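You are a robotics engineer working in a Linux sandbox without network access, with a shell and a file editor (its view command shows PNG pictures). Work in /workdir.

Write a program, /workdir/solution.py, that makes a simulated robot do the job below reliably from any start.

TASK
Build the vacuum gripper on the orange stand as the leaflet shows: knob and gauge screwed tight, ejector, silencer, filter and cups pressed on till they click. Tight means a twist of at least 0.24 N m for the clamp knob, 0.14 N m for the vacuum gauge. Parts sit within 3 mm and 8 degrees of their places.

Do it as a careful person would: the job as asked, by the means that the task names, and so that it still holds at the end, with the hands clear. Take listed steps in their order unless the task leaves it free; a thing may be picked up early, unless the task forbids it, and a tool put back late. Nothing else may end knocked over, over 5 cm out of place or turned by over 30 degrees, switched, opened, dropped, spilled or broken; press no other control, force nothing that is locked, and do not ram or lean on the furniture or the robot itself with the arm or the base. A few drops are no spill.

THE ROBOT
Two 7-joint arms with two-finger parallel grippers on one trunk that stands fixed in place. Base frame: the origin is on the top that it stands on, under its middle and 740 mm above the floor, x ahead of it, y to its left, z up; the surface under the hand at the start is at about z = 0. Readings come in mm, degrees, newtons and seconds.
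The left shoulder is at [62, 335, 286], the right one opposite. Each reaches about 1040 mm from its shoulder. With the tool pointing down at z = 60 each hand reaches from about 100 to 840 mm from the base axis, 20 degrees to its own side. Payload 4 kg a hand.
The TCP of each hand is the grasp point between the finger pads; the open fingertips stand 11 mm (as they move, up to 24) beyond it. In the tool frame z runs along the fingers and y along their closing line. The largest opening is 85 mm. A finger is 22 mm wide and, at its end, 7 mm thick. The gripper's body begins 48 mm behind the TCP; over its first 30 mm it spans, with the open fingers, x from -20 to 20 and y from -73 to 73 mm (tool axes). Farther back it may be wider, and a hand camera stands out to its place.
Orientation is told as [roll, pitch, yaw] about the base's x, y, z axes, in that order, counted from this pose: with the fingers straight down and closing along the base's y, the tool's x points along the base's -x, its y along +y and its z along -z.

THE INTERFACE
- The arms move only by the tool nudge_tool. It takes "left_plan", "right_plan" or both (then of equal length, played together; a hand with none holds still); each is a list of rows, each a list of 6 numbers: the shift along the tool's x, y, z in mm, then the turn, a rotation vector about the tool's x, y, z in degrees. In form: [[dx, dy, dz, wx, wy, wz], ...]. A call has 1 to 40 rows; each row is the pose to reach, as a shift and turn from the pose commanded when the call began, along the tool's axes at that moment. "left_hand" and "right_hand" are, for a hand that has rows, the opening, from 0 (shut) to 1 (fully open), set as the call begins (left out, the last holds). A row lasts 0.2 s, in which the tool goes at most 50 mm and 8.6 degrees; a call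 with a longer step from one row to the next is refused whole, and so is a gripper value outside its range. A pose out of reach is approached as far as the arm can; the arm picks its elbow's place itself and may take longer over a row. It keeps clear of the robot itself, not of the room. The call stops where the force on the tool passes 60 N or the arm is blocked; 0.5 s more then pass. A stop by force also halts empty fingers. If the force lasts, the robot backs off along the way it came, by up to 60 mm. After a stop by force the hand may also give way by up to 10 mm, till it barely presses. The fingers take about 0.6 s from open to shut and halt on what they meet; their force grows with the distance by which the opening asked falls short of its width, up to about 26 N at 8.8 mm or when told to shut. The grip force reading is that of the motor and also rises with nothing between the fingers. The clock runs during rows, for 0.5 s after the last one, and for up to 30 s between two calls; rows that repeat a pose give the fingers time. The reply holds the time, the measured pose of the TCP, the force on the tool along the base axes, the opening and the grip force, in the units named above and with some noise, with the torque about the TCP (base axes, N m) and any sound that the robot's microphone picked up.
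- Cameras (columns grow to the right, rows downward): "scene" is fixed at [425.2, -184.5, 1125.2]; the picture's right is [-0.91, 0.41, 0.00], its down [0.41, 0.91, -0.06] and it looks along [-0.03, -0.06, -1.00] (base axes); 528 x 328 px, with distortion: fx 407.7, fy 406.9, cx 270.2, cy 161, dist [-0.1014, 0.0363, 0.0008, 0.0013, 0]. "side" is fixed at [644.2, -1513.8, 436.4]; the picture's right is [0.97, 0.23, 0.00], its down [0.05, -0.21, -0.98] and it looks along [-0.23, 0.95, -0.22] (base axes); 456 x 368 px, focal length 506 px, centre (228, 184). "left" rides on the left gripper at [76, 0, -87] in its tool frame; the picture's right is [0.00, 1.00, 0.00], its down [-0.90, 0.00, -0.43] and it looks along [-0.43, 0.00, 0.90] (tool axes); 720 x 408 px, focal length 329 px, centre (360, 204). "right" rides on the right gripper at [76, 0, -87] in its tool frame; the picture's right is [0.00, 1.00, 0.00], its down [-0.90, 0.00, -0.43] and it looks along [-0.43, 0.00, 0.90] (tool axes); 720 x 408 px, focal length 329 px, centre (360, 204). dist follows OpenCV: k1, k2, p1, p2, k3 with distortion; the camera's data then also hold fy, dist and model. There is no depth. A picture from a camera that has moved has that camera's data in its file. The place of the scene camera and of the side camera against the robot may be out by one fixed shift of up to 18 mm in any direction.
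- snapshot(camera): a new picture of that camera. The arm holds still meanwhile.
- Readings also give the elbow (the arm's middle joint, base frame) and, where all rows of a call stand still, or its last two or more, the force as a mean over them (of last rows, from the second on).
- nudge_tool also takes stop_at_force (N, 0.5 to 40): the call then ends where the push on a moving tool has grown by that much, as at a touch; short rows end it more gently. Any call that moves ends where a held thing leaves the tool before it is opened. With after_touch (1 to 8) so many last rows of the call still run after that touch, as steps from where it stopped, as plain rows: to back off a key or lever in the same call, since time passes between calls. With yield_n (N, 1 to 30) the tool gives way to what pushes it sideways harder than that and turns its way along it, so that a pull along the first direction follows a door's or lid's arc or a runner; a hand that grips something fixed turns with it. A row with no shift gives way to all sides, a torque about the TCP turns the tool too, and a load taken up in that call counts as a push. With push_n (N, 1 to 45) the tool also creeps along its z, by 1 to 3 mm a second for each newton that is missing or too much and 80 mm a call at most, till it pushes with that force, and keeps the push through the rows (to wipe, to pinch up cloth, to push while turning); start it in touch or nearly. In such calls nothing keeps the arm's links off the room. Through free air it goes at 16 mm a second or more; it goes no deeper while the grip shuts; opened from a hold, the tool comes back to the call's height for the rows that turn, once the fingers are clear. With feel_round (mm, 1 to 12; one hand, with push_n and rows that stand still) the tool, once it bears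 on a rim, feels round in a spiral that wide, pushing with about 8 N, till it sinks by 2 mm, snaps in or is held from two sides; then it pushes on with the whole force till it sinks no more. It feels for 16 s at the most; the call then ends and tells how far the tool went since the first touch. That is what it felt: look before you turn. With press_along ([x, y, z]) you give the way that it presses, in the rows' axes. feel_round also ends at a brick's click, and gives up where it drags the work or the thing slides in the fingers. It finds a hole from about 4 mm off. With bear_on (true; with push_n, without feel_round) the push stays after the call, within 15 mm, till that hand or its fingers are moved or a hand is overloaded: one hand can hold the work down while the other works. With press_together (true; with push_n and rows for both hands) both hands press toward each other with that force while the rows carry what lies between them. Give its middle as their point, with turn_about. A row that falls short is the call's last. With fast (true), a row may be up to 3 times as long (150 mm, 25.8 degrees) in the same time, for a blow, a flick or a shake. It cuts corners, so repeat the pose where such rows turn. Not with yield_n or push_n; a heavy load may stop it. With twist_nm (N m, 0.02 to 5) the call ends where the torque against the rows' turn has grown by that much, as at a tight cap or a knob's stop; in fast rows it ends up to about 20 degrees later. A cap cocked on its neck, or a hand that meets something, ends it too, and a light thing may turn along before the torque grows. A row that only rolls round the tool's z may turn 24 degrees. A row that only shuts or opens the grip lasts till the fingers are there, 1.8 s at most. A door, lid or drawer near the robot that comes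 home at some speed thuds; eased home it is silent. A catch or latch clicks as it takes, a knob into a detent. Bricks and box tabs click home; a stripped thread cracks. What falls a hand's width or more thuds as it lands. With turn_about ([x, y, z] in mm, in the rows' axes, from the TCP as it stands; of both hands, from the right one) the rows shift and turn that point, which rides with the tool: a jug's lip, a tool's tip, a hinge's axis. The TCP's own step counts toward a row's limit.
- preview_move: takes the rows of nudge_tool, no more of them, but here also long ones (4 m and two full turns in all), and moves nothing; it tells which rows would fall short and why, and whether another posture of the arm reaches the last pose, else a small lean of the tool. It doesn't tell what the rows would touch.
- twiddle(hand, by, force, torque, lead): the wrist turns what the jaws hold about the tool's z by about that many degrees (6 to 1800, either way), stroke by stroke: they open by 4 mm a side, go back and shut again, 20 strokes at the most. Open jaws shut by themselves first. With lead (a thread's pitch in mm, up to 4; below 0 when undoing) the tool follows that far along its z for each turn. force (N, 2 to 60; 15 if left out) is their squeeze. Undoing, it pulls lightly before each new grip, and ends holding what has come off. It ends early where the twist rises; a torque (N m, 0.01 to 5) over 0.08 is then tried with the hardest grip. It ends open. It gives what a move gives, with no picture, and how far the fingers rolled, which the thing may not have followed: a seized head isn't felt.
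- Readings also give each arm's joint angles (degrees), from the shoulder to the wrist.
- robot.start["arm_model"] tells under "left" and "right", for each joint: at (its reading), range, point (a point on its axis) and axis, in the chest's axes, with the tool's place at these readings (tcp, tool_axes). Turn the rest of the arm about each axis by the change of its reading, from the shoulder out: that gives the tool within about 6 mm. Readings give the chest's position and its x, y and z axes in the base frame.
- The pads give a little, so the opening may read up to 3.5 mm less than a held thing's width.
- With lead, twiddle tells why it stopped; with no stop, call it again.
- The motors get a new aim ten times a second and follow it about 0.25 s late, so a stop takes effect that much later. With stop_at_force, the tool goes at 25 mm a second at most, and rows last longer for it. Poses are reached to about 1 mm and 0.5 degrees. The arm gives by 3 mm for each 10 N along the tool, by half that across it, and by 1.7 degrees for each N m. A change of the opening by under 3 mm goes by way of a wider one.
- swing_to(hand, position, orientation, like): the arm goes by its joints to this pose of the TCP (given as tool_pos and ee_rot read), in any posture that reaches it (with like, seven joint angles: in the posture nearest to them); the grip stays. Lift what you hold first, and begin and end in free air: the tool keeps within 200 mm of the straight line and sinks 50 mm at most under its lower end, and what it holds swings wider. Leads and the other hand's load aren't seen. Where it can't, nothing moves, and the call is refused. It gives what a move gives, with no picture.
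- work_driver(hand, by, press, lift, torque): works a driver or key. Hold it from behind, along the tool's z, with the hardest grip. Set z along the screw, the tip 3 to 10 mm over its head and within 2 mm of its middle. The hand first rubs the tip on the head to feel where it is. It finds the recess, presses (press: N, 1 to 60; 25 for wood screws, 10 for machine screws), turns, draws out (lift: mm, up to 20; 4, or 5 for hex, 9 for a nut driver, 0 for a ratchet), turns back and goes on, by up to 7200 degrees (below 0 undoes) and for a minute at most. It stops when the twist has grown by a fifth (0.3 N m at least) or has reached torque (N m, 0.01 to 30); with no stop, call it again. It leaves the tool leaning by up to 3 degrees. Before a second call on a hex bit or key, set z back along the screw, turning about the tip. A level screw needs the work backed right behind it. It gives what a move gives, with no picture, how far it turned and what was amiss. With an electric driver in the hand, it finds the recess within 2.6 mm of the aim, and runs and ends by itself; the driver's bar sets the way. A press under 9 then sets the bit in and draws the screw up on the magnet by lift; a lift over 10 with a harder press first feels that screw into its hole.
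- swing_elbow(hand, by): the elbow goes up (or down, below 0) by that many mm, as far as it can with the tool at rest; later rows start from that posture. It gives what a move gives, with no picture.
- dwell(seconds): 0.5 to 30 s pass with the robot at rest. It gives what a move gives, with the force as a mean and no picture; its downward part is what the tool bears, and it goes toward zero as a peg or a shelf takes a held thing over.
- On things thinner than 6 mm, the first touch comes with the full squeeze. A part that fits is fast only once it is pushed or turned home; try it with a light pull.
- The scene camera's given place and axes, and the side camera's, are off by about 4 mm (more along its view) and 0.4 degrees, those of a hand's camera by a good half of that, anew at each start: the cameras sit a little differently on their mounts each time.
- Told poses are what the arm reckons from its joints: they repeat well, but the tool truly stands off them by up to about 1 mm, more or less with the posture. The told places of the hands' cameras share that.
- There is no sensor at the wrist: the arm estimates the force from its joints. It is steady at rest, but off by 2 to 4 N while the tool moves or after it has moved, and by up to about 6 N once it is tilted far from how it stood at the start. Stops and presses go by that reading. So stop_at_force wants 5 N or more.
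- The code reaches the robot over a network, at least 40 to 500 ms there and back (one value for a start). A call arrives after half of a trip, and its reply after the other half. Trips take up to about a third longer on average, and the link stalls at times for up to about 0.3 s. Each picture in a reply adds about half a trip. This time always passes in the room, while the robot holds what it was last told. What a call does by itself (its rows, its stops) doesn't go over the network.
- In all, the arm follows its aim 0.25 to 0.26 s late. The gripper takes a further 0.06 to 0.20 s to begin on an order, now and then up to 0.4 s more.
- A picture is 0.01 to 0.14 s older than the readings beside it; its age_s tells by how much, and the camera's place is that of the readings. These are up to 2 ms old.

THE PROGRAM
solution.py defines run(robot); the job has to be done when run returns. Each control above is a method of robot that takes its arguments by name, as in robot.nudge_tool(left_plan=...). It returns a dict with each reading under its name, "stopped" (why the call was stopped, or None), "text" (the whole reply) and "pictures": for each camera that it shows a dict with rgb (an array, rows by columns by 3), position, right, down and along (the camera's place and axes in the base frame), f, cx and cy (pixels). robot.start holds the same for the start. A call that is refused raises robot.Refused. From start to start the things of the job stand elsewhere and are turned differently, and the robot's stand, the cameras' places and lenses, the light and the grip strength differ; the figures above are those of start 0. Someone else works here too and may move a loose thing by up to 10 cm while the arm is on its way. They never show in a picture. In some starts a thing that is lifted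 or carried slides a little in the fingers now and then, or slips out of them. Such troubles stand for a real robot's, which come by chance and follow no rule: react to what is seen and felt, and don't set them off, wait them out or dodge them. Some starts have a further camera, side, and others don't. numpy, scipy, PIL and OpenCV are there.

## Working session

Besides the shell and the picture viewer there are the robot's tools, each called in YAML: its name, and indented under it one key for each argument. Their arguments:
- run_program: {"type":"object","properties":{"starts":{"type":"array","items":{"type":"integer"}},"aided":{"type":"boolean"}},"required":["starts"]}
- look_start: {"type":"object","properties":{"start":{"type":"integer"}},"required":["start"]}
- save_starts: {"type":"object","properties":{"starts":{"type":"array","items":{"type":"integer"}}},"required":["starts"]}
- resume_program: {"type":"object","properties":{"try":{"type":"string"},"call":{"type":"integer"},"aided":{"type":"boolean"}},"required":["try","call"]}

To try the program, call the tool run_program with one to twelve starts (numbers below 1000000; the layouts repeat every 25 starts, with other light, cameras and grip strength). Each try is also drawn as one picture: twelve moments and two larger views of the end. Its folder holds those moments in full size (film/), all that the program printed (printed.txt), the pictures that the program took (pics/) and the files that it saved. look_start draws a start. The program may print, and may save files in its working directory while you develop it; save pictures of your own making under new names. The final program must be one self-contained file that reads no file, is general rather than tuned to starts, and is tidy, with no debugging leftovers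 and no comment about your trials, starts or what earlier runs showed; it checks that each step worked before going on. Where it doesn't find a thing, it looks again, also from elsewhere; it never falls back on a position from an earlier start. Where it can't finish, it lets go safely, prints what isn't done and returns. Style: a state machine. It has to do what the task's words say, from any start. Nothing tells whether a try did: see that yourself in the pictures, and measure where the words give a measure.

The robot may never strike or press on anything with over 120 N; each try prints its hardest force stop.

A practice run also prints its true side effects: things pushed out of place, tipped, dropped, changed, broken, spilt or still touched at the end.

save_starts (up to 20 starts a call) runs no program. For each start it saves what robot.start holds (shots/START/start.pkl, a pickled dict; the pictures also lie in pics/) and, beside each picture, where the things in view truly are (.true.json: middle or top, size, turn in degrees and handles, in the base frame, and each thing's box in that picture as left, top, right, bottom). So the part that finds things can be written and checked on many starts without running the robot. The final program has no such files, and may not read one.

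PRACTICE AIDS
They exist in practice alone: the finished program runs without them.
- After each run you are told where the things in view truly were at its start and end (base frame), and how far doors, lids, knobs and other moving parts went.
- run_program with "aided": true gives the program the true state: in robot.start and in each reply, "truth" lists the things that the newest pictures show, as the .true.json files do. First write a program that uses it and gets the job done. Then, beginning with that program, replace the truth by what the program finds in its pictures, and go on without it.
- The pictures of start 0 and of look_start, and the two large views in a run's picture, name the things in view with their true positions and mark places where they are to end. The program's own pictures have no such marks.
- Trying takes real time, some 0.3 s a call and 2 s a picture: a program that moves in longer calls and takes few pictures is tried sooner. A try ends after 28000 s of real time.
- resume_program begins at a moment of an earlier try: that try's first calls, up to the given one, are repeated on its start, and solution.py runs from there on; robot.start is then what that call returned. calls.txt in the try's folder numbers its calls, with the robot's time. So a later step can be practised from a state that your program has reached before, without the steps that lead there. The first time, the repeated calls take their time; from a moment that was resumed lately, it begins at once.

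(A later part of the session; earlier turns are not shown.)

```bash
cd /workdir && cat src/a_head.py src/b_shapes.py src/c_kit.py
```

```text
"""Builds the vacuum gripper on the orange stand, in the order of the leaflet.

Lengths are in mm, angles in degrees, forces in N. Poses are 4 x 4 matrices.
"""
import heapq
import itertools
import math
import re
from collections import Counter, namedtuple
from dataclasses import dataclass, replace
from enum import Enum, auto
from functools import cache, cached_property

import cv2
import numpy as np
from scipy.spatial.transform import Rotation

# ---------------------------------------------------------------- geometry

UP = np.array([0.0, 0.0, 1.0])


def frame(rotation=None, origin=(0, 0, 0)):
    pose = np.eye(4)
    if rotation is not None:
        pose[:3, :3] = rotation
    pose[:3, 3] = origin
    return pose


def shift(x=0.0, y=0.0, z=0.0):
    return frame(None, (x, y, z))


def turn(x=0.0, y=0.0, z=0.0):
    """The turn by a rotation vector."""
    return frame(cv2.Rodrigues(np.radians(np.array([x, y, z], float)))[0])


def along(origin, direction):
    """A pose at the origin whose z has been tipped into the direction by the shortest way."""
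    axis = np.cross(UP, direction)
    axis = unit(axis) if np.linalg.norm(axis) > 1e-6 else np.array([1.0, 0.0, 0.0])
    return shift(*origin) @ turn(*axis * angle_between(UP, direction))


def lifted(pose, height):
    return shift(z=height) @ pose


def inverse(pose):
    return frame(pose[:3, :3].T, -pose[:3, :3].T @ pose[:3, 3])


def carry(pose, points):
    return np.asarray(points, float) @ pose[:3, :3].T + pose[:3, 3]


def unit(vectors):
    return vectors / np.maximum(np.linalg.norm(vectors, axis=-1, keepdims=True), 1e-9)


def wrap(angle):
    return (angle + 180.0) % 360.0 - 180.0


def heading(vector):
    return math.degrees(math.atan2(vector[1], vector[0]))


def angle_between(a, b):
    return math.degrees(math.acos(np.clip(unit(a) @ unit(b), -1, 1)))


def difference(start, end):
    """Shift and rotation vector that lead from one pose to another, in the first one's axes."""
    step = inverse(start) @ end
    return np.r_[step[:3, 3], Rotation.from_matrix(step[:3, :3]).as_rotvec(degrees=True)]


def apart(a, b):
    """Distance between two points, seen from above."""
    return math.hypot(a[0] - b[0], a[1] - b[1])


def tilt_of(pose):
    return angle_between(pose[:3, 2], UP)


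def grid(*axes):
    return np.stack(np.meshgrid(*axes, indexing="ij"), -1).reshape(-1, len(axes))


# ---------------------------------------------------------------- shapes

TABLE, WOOD, ORANGE, RED, BLUE, GREEN, BRASS, BLACK, WHITE, SHINY = range(10)

# A round solid has the radius a at z0 and b at z1; a box has the half sizes a and b.
# edges names those that show in a picture: b(ottom), t(op), s(ides).
Solid = namedtuple("Solid", "round x y z0 z1 a b paint edges")


def drum(z0, z1, radius, paint, top=None, x=0.0, y=0.0, edges="bts"):
    return Solid(True, x, y, z0, z1, radius, radius if top is None else top, paint, edges)


def box(z0, z1, half_x, half_y, paint, x=0.0, y=0.0, edges="bts"):
    return Solid(False, x, y, z0, z1, half_x, half_y, paint, edges)


def hole(z, radius, x=0.0, y=0.0):
    return drum(z - 0.05, z + 0.05, radius, BLACK, x=x, y=y, edges="t")


def pin(z0, z1, radius, paint, x=0.0, y=0.0):
    return [drum(z0, z1 - 1, radius, paint, x=x, y=y, edges="bs"),
            drum(z1 - 1, z1, radius, paint, radius - 1, x, y, "t")]


def line(start, end, count=None):
    """Points along a line, each followed by the line's direction."""
    start, end = np.array(start, float), np.array(end, float)
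    count = count or int(np.clip(np.linalg.norm(end - start) / 2, 3, 30))
    part = (np.arange(count)[:, None] + 0.5) / count
    return np.c_[start + part * (end - start), np.tile(unit(end - start), (count, 1))]


def slab(origin, rays, low, high):
    first, second = (low - origin) / rays, (high - origin) / rays
    return np.minimum(first, second), np.maximum(first, second)


class Shape:
    """A rigid thing, made of boxes and round solids that stand along its z."""

    def __init__(self, solids, lines=()):
        self.solids = solids
        self.lines = list(lines)
        self.height = max(s.z1 for s in solids)
        spans = np.array([(max(s.a, s.b),) * 2 if s.round else (s.a, s.b) for s in solids])
        places = np.array([(s.x, s.y) for s in solids])
        low = np.r_[(places - spans).min(0), min(s.z0 for s in solids)]
        high = np.r_[(places + spans).max(0), self.height]
        self.middle, self.half = (low + high) / 2, (high - low) / 2
        self.reach = float(np.linalg.norm(self.half))

    @cached_property
    def fixed_edges(self):
        found = list(self.lines)
        for s in self.solids:
            corners = [(s.x + i * s.a, s.y + j * s.b) for i, j in ((1, 1), (-1, 1), (-1, -1), (1, -1))]
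            for name, z, radius in (("b", s.z0, s.a), ("t", s.z1, s.b)):
                if name in s.edges and s.round:
                    angles = np.linspace(0, 2 * np.pi, int(np.clip(4 * radius, 16, 80)), endpoint=False)
                    cos, sin = np.cos(angles), np.sin(angles)
                    found.append(np.c_[s.x + radius * cos, s.y + radius * sin, z + 0 * cos, -sin, cos, 0 * cos])
                elif name in s.edges:
                    found += [line((*corners[i - 1], z), (*corners[i], z)) for i in range(4)]
            if "s" in s.edges and not s.round:
                found += [line((*corner, s.z0), (*corner, s.z1)) for corner in corners]
        return found

    def depth_along(self, direction):
        """How far the shape reaches from its origin in that direction."""
        x, y, z = direction
        return max(s.x * x + s.y * y + height * z + (radius * math.hypot(x, y) if s.round else s.a * abs(x) + s.b * abs(y))
                   for s in self.solids for height, radius in ((s.z0, s.a), (s.z1, s.b)))

    @cached_property
    def balls(self):
        """Balls (x, y, z, radius) that about fill the shape."""
        def spaced(low, high, radius):
            count = max(1, math.ceil((high - low) / radius) - 1)
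            return np.linspace(low + radius, high - radius, count)

        found = []
        for s in self.solids:
            half_x, half_y = (max(s.a, s.b),) * 2 if s.round else (s.a, s.b)
            radius = min(half_x, half_y, (s.z1 - s.z0) / 2)
            if radius > 1:
                places = grid(spaced(-half_x, half_x, radius), spaced(-half_y, half_y, radius),
                              spaced(s.z0, s.z1, radius))
                if s.round:
                    out = np.linalg.norm(places[:, :2], axis=1, keepdims=True)
                    places[:, :2] *= np.minimum(1, (half_x - radius) / np.maximum(out, 1e-6))
                found.append(np.c_[places + (s.x, s.y, 0), np.full(len(places), radius)])
        return np.vstack(found)

    def edges(self, eye):
        """Edge points and their directions, with the round solids' outlines as the eye sees them."""
        found = list(self.fixed_edges)
        for s in self.solids:
            offset = complex(eye[0] - s.x, eye[1] - s.y)
            radius = s.a + (s.b - s.a) * (eye[2] - s.z0) / (s.z1 - s.z0)
            if s.round and "s" in s.edges and abs(radius) < abs(offset):
                for side in (1, -1):
                    angle = np.angle(offset) + side * math.acos(radius / abs(offset))
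                    cos, sin = math.cos(angle), math.sin(angle)
                    found.append(line((s.x + s.a * cos, s.y + s.a * sin, s.z0),
                                      (s.x + s.b * cos, s.y + s.b * sin, s.z1)))
        return np.vstack(found)

    def cast(self, eye, rays):
        """How far each ray gets before it meets the shape, and the paint that it meets."""
        depth, paint = np.full(len(rays), np.inf), np.full(len(rays), TABLE)
        dx, dy, dz = np.where(np.abs(rays) < 1e-9, 1e-9, rays).T
        for s in self.solids:
            x, y = eye[0] - s.x, eye[1] - s.y
            near, far = slab(eye[2], dz, s.z0, s.z1)
            if s.round:
                slope = (s.b - s.a) / (s.z1 - s.z0)
                radius, growth = s.a + slope * (eye[2] - s.z0), slope * dz
                a = dx * dx + dy * dy - growth * growth + 1e-12
                b = x * dx + y * dy - radius * growth
                c = x * x + y * y - radius * radius
                square = b * b - a * c
                flank = (-b - np.sqrt(np.abs(square))) / a
                on_cap = (a * near + 2 * b) * near + c < 0
                near = np.where(on_cap, near, np.where((square > 0) & (flank > near), flank, np.inf))
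            else:
                for origin, along, half in ((x, dx, s.a), (y, dy, s.b)):
                    low, high = slab(origin, along, -half, half)
                    near, far = np.maximum(near, low), np.minimum(far, high)
            hit = (near < far) & (near > 0) & (near < depth)
            depth[hit], paint[hit] = near[hit], s.paint
        return depth, paint

    def distance(self, points):
        """Distance of each point from the shape, below zero inside it."""
        best = np.full(len(points), np.inf)
        for s in self.solids:
            x, y = points[:, 0] - s.x, points[:, 1] - s.y
            over = np.maximum(s.z0 - points[:, 2], points[:, 2] - s.z1)
            if s.round:
                gaps = np.array([np.hypot(x, y) - np.interp(points[:, 2], (s.z0, s.z1), (s.a, s.b)), over])
            else:
                gaps = np.array([np.abs(x) - s.a, np.abs(y) - s.b, over])
            best = np.minimum(best, np.linalg.norm(np.maximum(gaps, 0), axis=0) + np.minimum(gaps.max(0), 0))
        return best


@dataclass(eq=False)
class Body:
    """A shape at a pose."""
    shape: Shape
    pose: np.ndarray

    @property
    def middle(self):
        return carry(self.pose, self.shape.middle)

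    def cast(self, eye, rays):
        return self.shape.cast(carry(inverse(self.pose), eye), rays @ self.pose[:3, :3])

    def distance(self, points):
        return self.shape.distance(carry(inverse(self.pose), points))

    def balls(self):
        return carry_balls(self.pose, self.shape.balls)


def carry_balls(pose, balls):
    return np.c_[carry(pose, balls[:, :3]), balls[:, 3]]


def clearance(balls, bodies, enough=30.0):
    """The narrowest gap between the balls and the bodies, as far as it is less than enough."""
    for body in bodies:
        near = balls[np.linalg.norm(balls[:, :3] - body.middle, axis=1) - balls[:, 3] < body.shape.reach + enough]
        if len(near):
            enough = min(enough, float((body.distance(near[:, :3]) - near[:, 3]).min()))
    return enough


def cast_all(bodies, eye, rays):
    """How far each ray gets before it meets one of the bodies, and the paint that it meets."""
    depth, paint = np.full(len(rays), np.inf), np.full(len(rays), TABLE)
    for body in bodies:
        offset = body.middle - eye
        near = np.flatnonzero(offset @ offset - np.maximum(rays @ offset, 0) ** 2 < body.shape.reach ** 2)
        if len(near):
            far, colour = body.cast(eye, rays[near])
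            first = far < depth[near]
            depth[near[first]], paint[near[first]] = far[first], colour[first]
    return depth, paint


# ---------------------------------------------------------------- the kit

Grip = namedtuple("Grip", "width low high")   # a stretch of a part that the fingers can shut on


@dataclass(frozen=True, eq=False)
class Kind:
    """A sort of thing on the table: how it looks and how it is taken. Heights count from its bottom."""
    name: str
    shape: Shape
    marks: tuple           # paints that give it away, each with a height and a radius
    sides: int = 0         # how many turns leave its outline as it is; 0 if it is round
    keys: int = 0          # how many of its last solids tell those sides apart
    grips: tuple = ()      # the widest first; furniture has none
    tip: float = 0.0       # height of the fingertips in a straight grasp
    tilts: tuple = (0,)    # how it may come to rest

    @property
    def width(self):
        return self.grips[0].width


STEMS = [(i * 88.0, j * 48.0) for i in (1, -1) for j in (1, -1)]
GAUGE_AT, EJECTOR_AT, FILTER_AT, PIN_AT = 58.0, -46.0, -88.0, -19.0
LEANING, LYING, INVERTED = 20, 90, 180


def tray_shape(half_width, rows):
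    pegs = [drum(9, 17, 2.4, WOOD, x=x, y=y, edges="") for x in (-78, -26, 26, 78) for y in rows]
    return Shape([box(0, 9, 99.5, half_width, WOOD, edges="t"), *pegs])


STAND = Kind("stand", Shape(
    [box(0, 8, 49.8, 49.8, ORANGE), drum(8, 28, 34, ORANGE, edges="b"), drum(28, 40, 31.4, SHINY),
     *pin(40, 81, 4, SHINY), *pin(40, 61, 3, SHINY, y=PIN_AT)]), ((ORANGE, 8, 50),), sides=4, keys=2)
WIDE_TRAY = Kind("wide tray", tray_shape(47.5, (-26, 26)), ((WOOD, 9, 55),), sides=2)
NARROW_TRAY = Kind("narrow tray", tray_shape(21.5, (0,)), ((WOOD, 9, 25),), sides=2)
REST = Kind("washer rest", Shape(
    [box(0, 4, 24.8, 19.8, WOOD, edges="t"), drum(4, 13, 7, WOOD, edges="")]), ((WOOD, 4, 24),), sides=2)

PLATE = Kind("adapter plate", Shape(
    [box(0, 12, 27, 27, BLUE), hole(12, 4.6), hole(12, 3.6, y=PIN_AT)]),
    ((BLUE, 12, 27),), sides=4, keys=1, grips=(Grip(54, 0, 12),), tip=2)
FRAME = Kind("gripper frame", Shape(
    [box(0, 12, 74.8, 26, WHITE, edges="t"), box(0, 12, 12.8, 60.6, WHITE, x=87.6, edges="t"),
     box(0, 12, 12.8, 60.6, WHITE, x=-87.6, edges="t"), *(s for x, y in STEMS for s in pin(12, 58, 4, SHINY, x, y)),
     hole(12, 4.6), hole(12, 3.6, y=PIN_AT), *pin(12, 20.7, 4.9, BRASS, x=GAUGE_AT),
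     *pin(12, 21, 4.9, BRASS, x=EJECTOR_AT), *pin(12, 21, 2.9, BRASS, x=FILTER_AT)]),
    ((WHITE, 12, 30),), sides=2, keys=7, grips=(Grip(52, 0, 12),), tip=1.5)
WASHER = Kind("washer", Shape(
    [drum(0, 4, 11.9, WHITE), hole(4, 4.6), hole(0, 4.6)]),
    ((WHITE, 17, 12), (WHITE, 4, 12)), grips=(Grip(24, 0, 4),), tip=0.6)
KNOB = Kind("clamp knob", Shape(
    [drum(0, 5, 12, BLACK), drum(5, 16, 15.8, BLACK), hole(16, 4.6), hole(0, 4.6)]),
    ((BLACK, 12, 16),), grips=(Grip(32, 5, 16),), tip=5, tilts=(0, LYING, INVERTED))
GAUGE = Kind("vacuum gauge", Shape(
    [drum(0, 10.7, 9.6, BRASS), drum(10.7, 25.7, 16.4, SHINY), drum(25.7, 27, 16.4, WHITE, 15, edges="t"),
     hole(0, 5.3)]),
    ((WHITE, 27, 15), (BRASS, 22, 9)), grips=(Grip(33, 11, 25.5),), tip=11, tilts=(0, 58, LYING, INVERTED))
EJECTOR = Kind("ejector", Shape(
    [drum(0, 25, 10.9, BRASS), *pin(25, 34, 3.2, BRASS), hole(0, 5.3)]),
    ((BRASS, 18, 12),), grips=(Grip(22, 0, 25),), tip=6, tilts=(0, LEANING, LYING))
SILENCER = Kind("silencer", Shape(
    [drum(0, 22, 8, WHITE), drum(22, 24, 8, WHITE, 6, edges="t"), hole(0, 3.6)]),
    ((WHITE, 21, 8),), grips=(Grip(16, 0, 22),), tip=5, tilts=(0, LYING, INVERTED))
FILTER = Kind("air filter", Shape(
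    [drum(0, 10.3, 10.4, BLACK), drum(10.3, 28.7, 10.4, GREEN, edges="ts"),
     drum(28.7, 32, 10.4, GREEN, 7.5, edges="t")]),
    ((GREEN, 20, 11),), grips=(Grip(21, 0, 28.5),), tip=10, tilts=(0, LEANING, LYING, INVERTED))
SLEEVE = Kind("stem sleeve", Shape(
    [drum(0, 36, 8.9, BLACK), hole(36, 4.6), hole(0, 4.6)]),
    ((BLACK, 18, 11),), grips=(Grip(18, 0, 36),), tip=16, tilts=(0, LEANING, LYING))
CUP = Kind("suction cup", Shape(
    [drum(0, 11, 8.9, BRASS, edges="bs"), drum(11, 15.8, 9, RED, 13.9, edges="t"),
     drum(15.8, 19.5, 13.9, RED, 9, edges=""), drum(19.5, 27, 9, RED, 16.1, edges="t"), hole(0, 4.4)]),
    ((RED, 22, 15),), grips=(Grip(32, 22, 27), Grip(18, 0, 11)), tip=8, tilts=(0, LEANING, 75, INVERTED))


class Joint(Enum):
    LAID = auto()
    SCREWED = auto()
    PRESSED = auto()


@dataclass(frozen=True, eq=False)
class Step:
    """One step of the leaflet. Its place is told in the axes of the stand or of the frame."""
    kind: Kind
    base: Kind
    place: tuple        # of the part's bottom, once it is home
    top: float          # height of the pin that it goes over
    joint: Joint = Joint.LAID
    twist: float = 0.0  # N m to tighten it with

    @property
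    def entry(self):
        """How high over its seat the part meets its pin."""
        return self.top - self.place[2]


LEAFLET = [
    Step(PLATE, STAND, (0, 0, 40), 81),
    Step(FRAME, STAND, (0, 0, 52), 81),
    Step(WASHER, STAND, (0, 0, 64), 81),
    Step(KNOB, STAND, (0, 0, 68), 81, Joint.SCREWED, 0.33),
    Step(GAUGE, FRAME, (GAUGE_AT, 0, 12), 21, Joint.SCREWED, 0.2),
    Step(EJECTOR, FRAME, (EJECTOR_AT, 0, 12), 21, Joint.PRESSED),
    Step(SILENCER, FRAME, (EJECTOR_AT, 0, 38), 46, Joint.PRESSED),
    Step(FILTER, FRAME, (FILTER_AT, 0, 12), 21, Joint.PRESSED),
    *(Step(SLEEVE, FRAME, (x, y, 12), 58) for x, y in STEMS),
    *(Step(CUP, FRAME, (x, y, 48), 58, Joint.PRESSED) for x, y in STEMS)]


@dataclass(eq=False)
class Thing(Body):
    """A body that is known for what it is."""
    kind: Kind = None
    quality: float = 1.0

    @classmethod
    def at(cls, kind, pose, quality=1.0):
        return cls(kind.shape, pose, kind, quality)
```

```bash
cd /workdir && cat src/d_hand.py src/e_chain.py src/f_sight.py
```

```text
# ---------------------------------------------------------------- the hand, in tool axes

FULL_OPENING = 85.0
LENS = shift(75.7, 0, -87.6) @ turn(y=-25.48) @ turn(z=90)
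DOWNWARD = turn(y=180)


def tip_length(opening):
    """How far the fingertips stand beyond the TCP; the fingers swing on links."""
    return math.sqrt(56.21 ** 2 - (opening / 2 - 5.87) ** 2) - 31.93


def pad_shape(opening):
    """The two pads, with those of their edges that show in the hand's picture."""
    tip, gap = tip_length(opening), opening / 2
    solids, lines = [], []
    for side in (1, -1):
        solids.append(box(tip - 35, tip - 2, 9, 2, SHINY, y=side * (gap + 3.5), edges=""))
        for start, end, count in (((5, 0.33, 0), (-6, 0.33, 0), 12),
                                  ((-11.1, 0.33, -6), (-11.1, 0.33, -35), 20),
                                  ((10.3, 1.5, -2.3), (10.3, 6, -2.3), 12),
                                  ((11.1, 6.9, -6), (11.1, 6.9, -35), 16),
                                  ((11.1, 1.76, -6), (11.1, 1.76, -35), 16),
                                  ((11.1, 3, -37.5), (11.1, 6.3, -37.5), 10)):
            lines.append(line(*[(x, side * (gap + y), tip + z) for x, y, z in (start, end)], count))
    return Shape(solids, lines)


def finger_shape(opening):
    """What the fingers and their links hide from the hand's camera."""
    tip, gap = tip_length(opening), opening / 2
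    solids = [box(-90, tip - 55, 24, 72, SHINY)]
    for side in (1, -1):
        solids += [box(tip - 38, tip + 0.5, 11.7, 3.8, SHINY, y=side * (gap + 3.5)),
                   box(tip - 42, tip - 9, 9, 4, SHINY, y=side * (gap + 10)),
                   box(tip - 62, tip - 36, 16, 16, SHINY, y=side * (gap + 17))]
    return Shape(solids)


@cache
def hand_balls(opening):
    """Balls (x, y, z, radius) that fill the hand: fingers, links, body, camera and wrist."""
    tip, gap = tip_length(opening), opening / 2
    balls = [(0, 0, z, 46) for z in (-125, -165, -205, -245)]
    balls += [(82, 0, -100, 27), (52, 0, -112, 22), (-50, 0, -110, 26), (58, 0, -172, 30)]
    for side in (1, -1):
        balls += [(x, side * (gap + 3.7), tip - z, 3.7) for x in (-7.3, 0, 7.3) for z in (3.7, 10, 17, 24, 31)]
        balls += [(x, side * (gap + 7.5), tip - z, 6) for x in (-4, 4) for z in (15, 24, 33)]
        balls += [(x, side * (gap + 10), tip - 47, 10) for x in (-10, 10)]
        balls += [(0, side * (gap + 19), tip - 50, 14), (0, side * (0.6 * gap + 31), tip / 2 - 62, 16),
                  (0, side * (0.2 * gap + 48), -80, 16), (0, side * 20, -70, 22), (0, side * 22, -95, 30)]
    return np.array(balls, float)


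WHOLE_HAND = Shape([drum(-310, -95, 52, SHINY), box(-100, 25, 26, 75, SHINY), box(-200, -70, 55, 32, SHINY, x=58)])


# ---------------------------------------------------------------- kinematics


class Chain:
    """The joints of one arm. Its postures keep the elbow above the line from shoulder to wrist."""

    def __init__(self, model, chest):
        self.limits = np.array(model["range"], float)
        self.points = carry(chest, model["point"])
        self.axes = unit(np.array(model["axis"], float) @ chest[:3, :3].T)
        self.tool = chest @ frame(np.array(model["tool_axes"], float).T, model["tcp"])
        self.points, self.axes, self.tool = self.forward(-np.array(model["at"], float))
        self.signs = np.sign(self.axes.sum(1))
        self.shoulder = np.r_[self.points[0, :2], self.points[1, 2]]
        self.sideways = self.points[5, 1] - self.shoulder[1]
        self.upper, self.fore, self.hand = np.diff([*self.points[[1, 3, 5], 2], self.tool[2, 3]])

    def forward(self, joints):
        """The joints' places and axes, and the pose of the tool."""
        moved, points, axes = np.eye(4), [], []
        for point, axis, angle in zip(self.points, self.axes, joints):
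            points.append(carry(moved, point))
            axes.append(moved[:3, :3] @ axis)
            rotation = turn(*axis * angle)[:3, :3]
            moved = moved @ frame(rotation, point - rotation @ point)
        return np.array(points), np.array(axes), moved @ self.tool

    def solve(self, pose):
        """Joint angles for a pose of the tool, or None where it is out of reach."""
        x, y, height = carry(pose, (0, 0, -self.hand)) - self.shoulder
        out = math.sqrt(max(x * x + y * y - self.sideways ** 2, 0))
        cosine = (out ** 2 + height ** 2 - self.upper ** 2 - self.fore ** 2) / (2 * self.upper * self.fore)
        if abs(cosine) >= 1:
            return None
        bend = math.acos(cosine)
        bearing = math.degrees(math.atan2(y, x) - math.atan2(self.sideways, out))
        lift = math.atan2(out, height) - math.atan2(self.fore * math.sin(bend), self.upper + self.fore * cosine)
        lift, bend = math.degrees(lift), math.degrees(bend)
        rest = (turn(z=bearing) @ turn(y=lift + bend))[:3, :3].T @ pose[:3, :3] @ self.tool[:3, :3].T
        twist = (heading(rest[:, 2]) + 90) % 180 - 90
        rest = turn(z=-twist)[:3, :3] @ rest
        nod, roll = heading((rest[2, 2], rest[0, 2])), heading((rest[1, 1], rest[1, 0]))
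        return self.signs * wrap(np.array([bearing, lift, 0, bend, twist, nod, roll]))

    def slack(self, joints):
        """How far the tightest joint is from its limit."""
        if joints is None:
            return -math.inf
        return float(np.minimum(joints - self.limits[:, 0], self.limits[:, 1] - joints).min())


# ---------------------------------------------------------------- pictures

RING = 4.0  # how far round a thing the picture has to show something else


def ramp(values, low, high):
    """Runs from -1 at low to 1 at high."""
    return np.clip((values - low) * (2 / (high - low)) - 1, -1, 1)


def tones(colours):
    """Lightness, and red and blue against green, from the logarithms of colours."""
    return colours.mean(-1), colours[..., 0] - colours[..., 1], colours[..., 2] - colours[..., 1]


class View:
    """A picture of a hand camera. Its hiders are the robot's own parts that stood in front of it."""

    def __init__(self, picture, pose, hiders=()):
        self.rgb = picture["rgb"]
        self.size = np.array(self.rgb.shape[1::-1])
        self.focal, self.centre = picture["f"], np.array([picture["cx"], picture["cy"]], float)
        self.pose, self.hiders = pose, list(hiders)
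        self.tool = self.paints = self.cover = self.ground = None

    @cached_property
    def image(self):
        return cv2.GaussianBlur(self.rgb.astype(np.float32), (0, 0), 0.6)

    @property
    def eye(self):
        return self.pose[:3, 3]

    def project(self, points):
        local = (points - self.eye) @ self.pose[:3, :3]
        return self.centre + self.focal * local[..., :2] / np.maximum(local[..., 2:], 1.0)

    def rays(self, pixels):
        flat = (np.asarray(pixels, float) - self.centre) / self.focal
        return unit(np.concatenate([flat, np.ones_like(flat[..., :1])], -1) @ self.pose[:3, :3].T)

    def contains(self, pixels, border=3):
        return ((pixels > border) & (pixels < self.size - 1 - border)).all(-1)

    def shows(self, points, hiders=()):
        """Which points are in the picture with nothing in front of them."""
        shown = self.contains(self.project(points))
        offsets = points[shown] - self.eye
        depth, _ = cast_all([*self.hiders, *hiders], self.eye, unit(offsets))
        shown[shown] = depth > np.linalg.norm(offsets, axis=1) - 0.7
        return shown

    def table_colour(self):
        """The logarithm of the colour that prevails on the table right in front of the robot."""
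        points = grid(np.arange(100, 400, 6), np.arange(-400, 400, 6), [0.0])
        columns, rows = self.project(points[self.shows(points)]).astype(int).T
        colours = np.log(self.image[rows, columns] + 6)
        return np.median(colours - colours[:, 1:2], axis=0) + np.median(colours[:, 1])

    def judge_paints(self, table_colour):
        """Rates each pixel from -1 to 1 for each paint, by its colour against the table around it."""
        colours = np.log(self.image + 6) - table_colour.astype(np.float32)
        coarse = cv2.resize(colours, tuple(self.size // 6), interpolation=cv2.INTER_AREA)
        local = np.zeros_like(coarse)
        for width in (40, 10):
            light, red, blue = tones(coarse - local)
            plain = ((np.hypot(red, blue) < 0.07) & (np.abs(light) < 0.2 + width / 80)).astype(np.float32)
            total = cv2.GaussianBlur(coarse * plain[..., None], (0, 0), width) + 0.02 * local
            local = total / (cv2.GaussianBlur(plain, (0, 0), width)[..., None] + 0.02)
        light, red, blue = tones(colours - cv2.resize(local, tuple(self.size)))
        rules = {
            TABLE: (ramp(np.hypot(red, blue) + 0.1 * np.minimum(light, 0), 0.11, 0.05), ramp(light, -0.9, -0.6)),
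            WOOD: (ramp(red, 0.05, 0.13), ramp(red, 0.45, 0.33), ramp(blue + red, -0.25, -0.12), ramp(blue, 0, -0.06)),
            ORANGE: (ramp(red, 0.28, 0.42), ramp(blue + red, -0.1, 0.1), 0.4 + 0.6 * ramp(blue + red, 0.72, 0.58)),
            RED: (ramp(red, 0.3, 0.5), ramp(blue + red, 0.1, 0.3), 0.5 + 0.5 * ramp(blue + red, 0.45, 0.62)),
            BLUE: (ramp(blue, 0.27, 0.42), ramp(light, -1.1, -0.8)),
            GREEN: (ramp(red, -0.15, -0.3), ramp(blue, 0.15, 0)),
            BRASS: (ramp(blue + red, -0.12, -0.28), ramp(red, -0.2, -0.05)),
            BLACK: (ramp(light - 2 * np.clip(blue, 0, 0.15), -0.6, -0.9), ramp(red, 0.35, 0.2), ramp(blue, -0.4, -0.2)),
            WHITE: (ramp(blue - red + 0.2 * np.maximum(light, 0), 0.06, 0.14), ramp(light, -0.75, -0.45),
                    ramp(np.abs(blue), 0.33, 0.25), ramp(np.abs(red), 0.25, 0.17)),
            SHINY: (0 * light,)}
        self.paints = np.stack([np.min(rules[paint], axis=0) for paint in sorted(rules)]).astype(np.float32)

    def window(self, body, margin=0.0):
        """The corners of a box of pixels round the body."""
        corners = body.shape.middle + (body.shape.half + margin) * grid(*[(-1, 1)] * 3)
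        pixels = self.project(carry(body.pose, corners))
        return pixels.min(0), pixels.max(0)

    def expect(self, bodies):
        """Notes for every other pixel how far off these bodies or the hiders are, and their paint."""
        self.cover = np.full(self.size[::-1] // 2, np.inf, np.float32)
        self.ground = np.full(self.size[::-1] // 2, TABLE, np.uint8)
        for body in [*self.hiders, *bodies]:
            self.expect_also(body)

    def expect_also(self, body):
        low, high = (np.clip(corner / 2 + edge, 0, self.size // 2).astype(int)
                     for corner, edge in zip(self.window(body), (0, 1)))
        columns, rows = grid(np.arange(low[0], high[0]), np.arange(low[1], high[1])).T
        depth, paint = body.cast(self.eye, self.rays(2 * np.c_[columns, rows] + 0.5))
        first = depth < self.cover[rows, columns]
        self.cover[rows[first], columns[first]], self.ground[rows[first], columns[first]] = depth[first], paint[first]

    def gains(self, pixels, paint, depth):
        """How much better than the expected paints the pixels fit this one, and the most that they could."""
        columns, rows = np.moveaxis(np.clip(pixels + 0.5, 0, self.size - 1).astype(int), -1, 0)
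        ground = self.ground[rows // 2, columns // 2]
        counts = self.contains(pixels, 1) & (self.cover[rows // 2, columns // 2] > depth) & (ground != paint)
        gain = (self.paints[paint, rows, columns] - self.paints[ground, rows, columns]) / 2
        return gain * counts, np.where((ground == SHINY) | (paint == SHINY), 0.5, 1.0) * counts

    def rate(self, body, offsets, samples):
        """Per offset of the body, for its own pixels and for those round it: gain, weight in sight, whole weight."""
        sums = np.zeros((len(offsets), 2, 3))
        low, high = self.window(body, RING)
        distance = np.linalg.norm(body.middle - self.eye)
        if (high < 0).any() or (low > self.size).any() or (high - low).max() > 3 * self.size[0]:
            return sums
        step = max(1.0, math.sqrt(np.prod(high - low)) / samples)
        axes = [np.arange(a, b, step) for a, b in zip(low.round(), high)]
        pixels = grid(*axes)
        rays = self.rays(pixels)
        depth, paint = body.cast(self.eye, rays)
        weight = np.where(paint == SHINY, 0.4, 1.0)
        white = paint == WHITE
        if white.any():
            facing_up = body.distance(self.eye + rays[white] * depth[white, None] + 0.5 * UP) / 0.5
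            weight[white] = np.clip(2 * facing_up - 0.4, 0.1, 1)
        width = 2 * max(1, round(RING * self.focal / distance / step)) + 1
        spread = cv2.dilate(paint.astype(np.uint8).reshape(len(axes[0]), -1), np.ones((width, width), np.uint8)).ravel()
        moves = self.project(body.middle + offsets)[:, None] - self.project(body.middle)
        own, ring = paint > 0, (paint == 0) & (spread > 0)
        gain, most = self.gains(pixels[own] + moves, paint[own], depth[own] - 1)
        sums[:, 0] = np.c_[gain @ weight[own], most @ weight[own], np.full(len(offsets), weight[own].sum())]
        gain, most = self.gains(pixels[ring] + moves, spread[ring], distance - body.shape.half.min())
        sums[:, 1] = np.c_[-gain.sum(1), most.sum(1), np.full(len(offsets), ring.sum())]
        return sums * step ** 2

    def nearest_edges(self, pixels, normals, reach):
        """How far along each normal the picture has an edge, and how much that edge counts."""
        steps = np.arange(-reach - 1, reach + 1.01, 0.5)
        profile = 0
        for aside in (-1, 0, 1):
            places = pixels + aside * normals[:, ::-1] * (1, -1)
            places = (places[:, None] + normals[:, None] * steps[:, None]).astype(np.float32)
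            profile += cv2.remap(self.image, places, None, cv2.INTER_CUBIC, borderMode=cv2.BORDER_REPLICATE) / 3
        slope = np.linalg.norm(profile[:, 2:] - profile[:, :-2], axis=2)
        before, peak, after, steps = slope[:, :-2], slope[:, 1:-1], slope[:, 2:], steps[2:-2]
        merit = ((peak >= after) & (peak > before)) * np.sqrt(peak) * np.exp(-0.5 * (steps / reach) ** 2)
        best = np.arange(len(pixels)), merit.argmax(1)
        bend = np.minimum(before[best] - 2 * peak[best] + after[best], -1e-6)
        offsets = steps[best[1]] + np.clip(0.25 * (before[best] - after[best]) / bend, -0.5, 0.5)
        return offsets, np.clip((peak[best] - 3) / 15, 0, 1) * (merit[best] > 0)


def edge_equations(view, bodies, hiders, anchor, reach):
    """Per visible edge point: its pixels per step of the anchor, its offset and its weight."""
    edges = []
    for body in bodies:
        found = body.shape.edges(carry(inverse(body.pose), view.eye))
        edges.append(np.c_[carry(body.pose, found[:, :3]), found[:, 3:] @ body.pose[:3, :3].T])
    edges = np.vstack(edges)
    points, directions = np.hsplit(edges[view.shows(edges[:, :3], [*bodies, *hiders])], 2)
    if not len(points):
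        return np.zeros((0, 8))
    pixels = view.project(points)
    normals = unit(view.project(points + 0.1 * directions) - pixels)[:, ::-1] * (1, -1)
    axes = anchor[:3, :3].T
    moves = [*axes, *(np.radians(np.cross(axis, points - anchor[:3, 3])) for axis in axes)]
    rates = [((view.project(points + 0.01 * move) - pixels) * normals).sum(1) * 100 for move in moves]
    return np.column_stack([*rates, *view.nearest_edges(pixels, normals, reach)])


def fit_edges(views, bodies, spread, reaches, hiders=(), anchor=None):
    """Moves the bodies as one till their edges lie on those in the views.

    The spread tells how far they may be expected to shift and turn, in the anchor's axes.
    Returns the move, as a pose to put in front of theirs, and the share of the edges that were found.
    """
    anchor = bodies[0].pose if anchor is None else anchor
    stiffness = np.diag(1 / np.maximum(spread, 1e-3) ** 2)
    total, move, share = np.zeros(6), np.eye(4), 0.0
    for reach in reaches:
        moved = [Body(body.shape, move @ body.pose) for body in bodies]
        rows = np.vstack([edge_equations(view, moved, hiders, move @ anchor, reach) for view in views])
        if len(rows) < 8:
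            return move, 0.0
        rates, offsets, weights = rows[:, :6], rows[:, 6], rows[:, 7]
        step = np.zeros(6)
        for _ in range(8):
            trust = weights / (1 + (4 * (rates @ step - offsets) / reach) ** 2)
            step = np.linalg.solve(rates.T @ (trust[:, None] * rates) + stiffness,
                                   rates.T @ (trust * offsets) - stiffness @ total)
        total += step
        move = anchor @ shift(*total[:3]) @ turn(*total[3:]) @ inverse(anchor)
        share = float(np.mean(np.sqrt(weights) * (np.abs(rates @ step - offsets) < 0.8)))
    return move, share


def calibrate_lens(pictures):
    """The camera's true pose in the tool's axes, from where the open fingers show in its pictures."""
    pads = Body(pad_shape(FULL_OPENING), np.eye(4))
    move, _ = fit_edges([View(picture, LENS) for picture in pictures], [pads], (2.5, 2.5, 5, 0.2, 0.2, 0.2),
                        (16, 12, 8, 6, 4, 3, 2, 2, 1.5), anchor=LENS)
    return inverse(move) @ LENS
```

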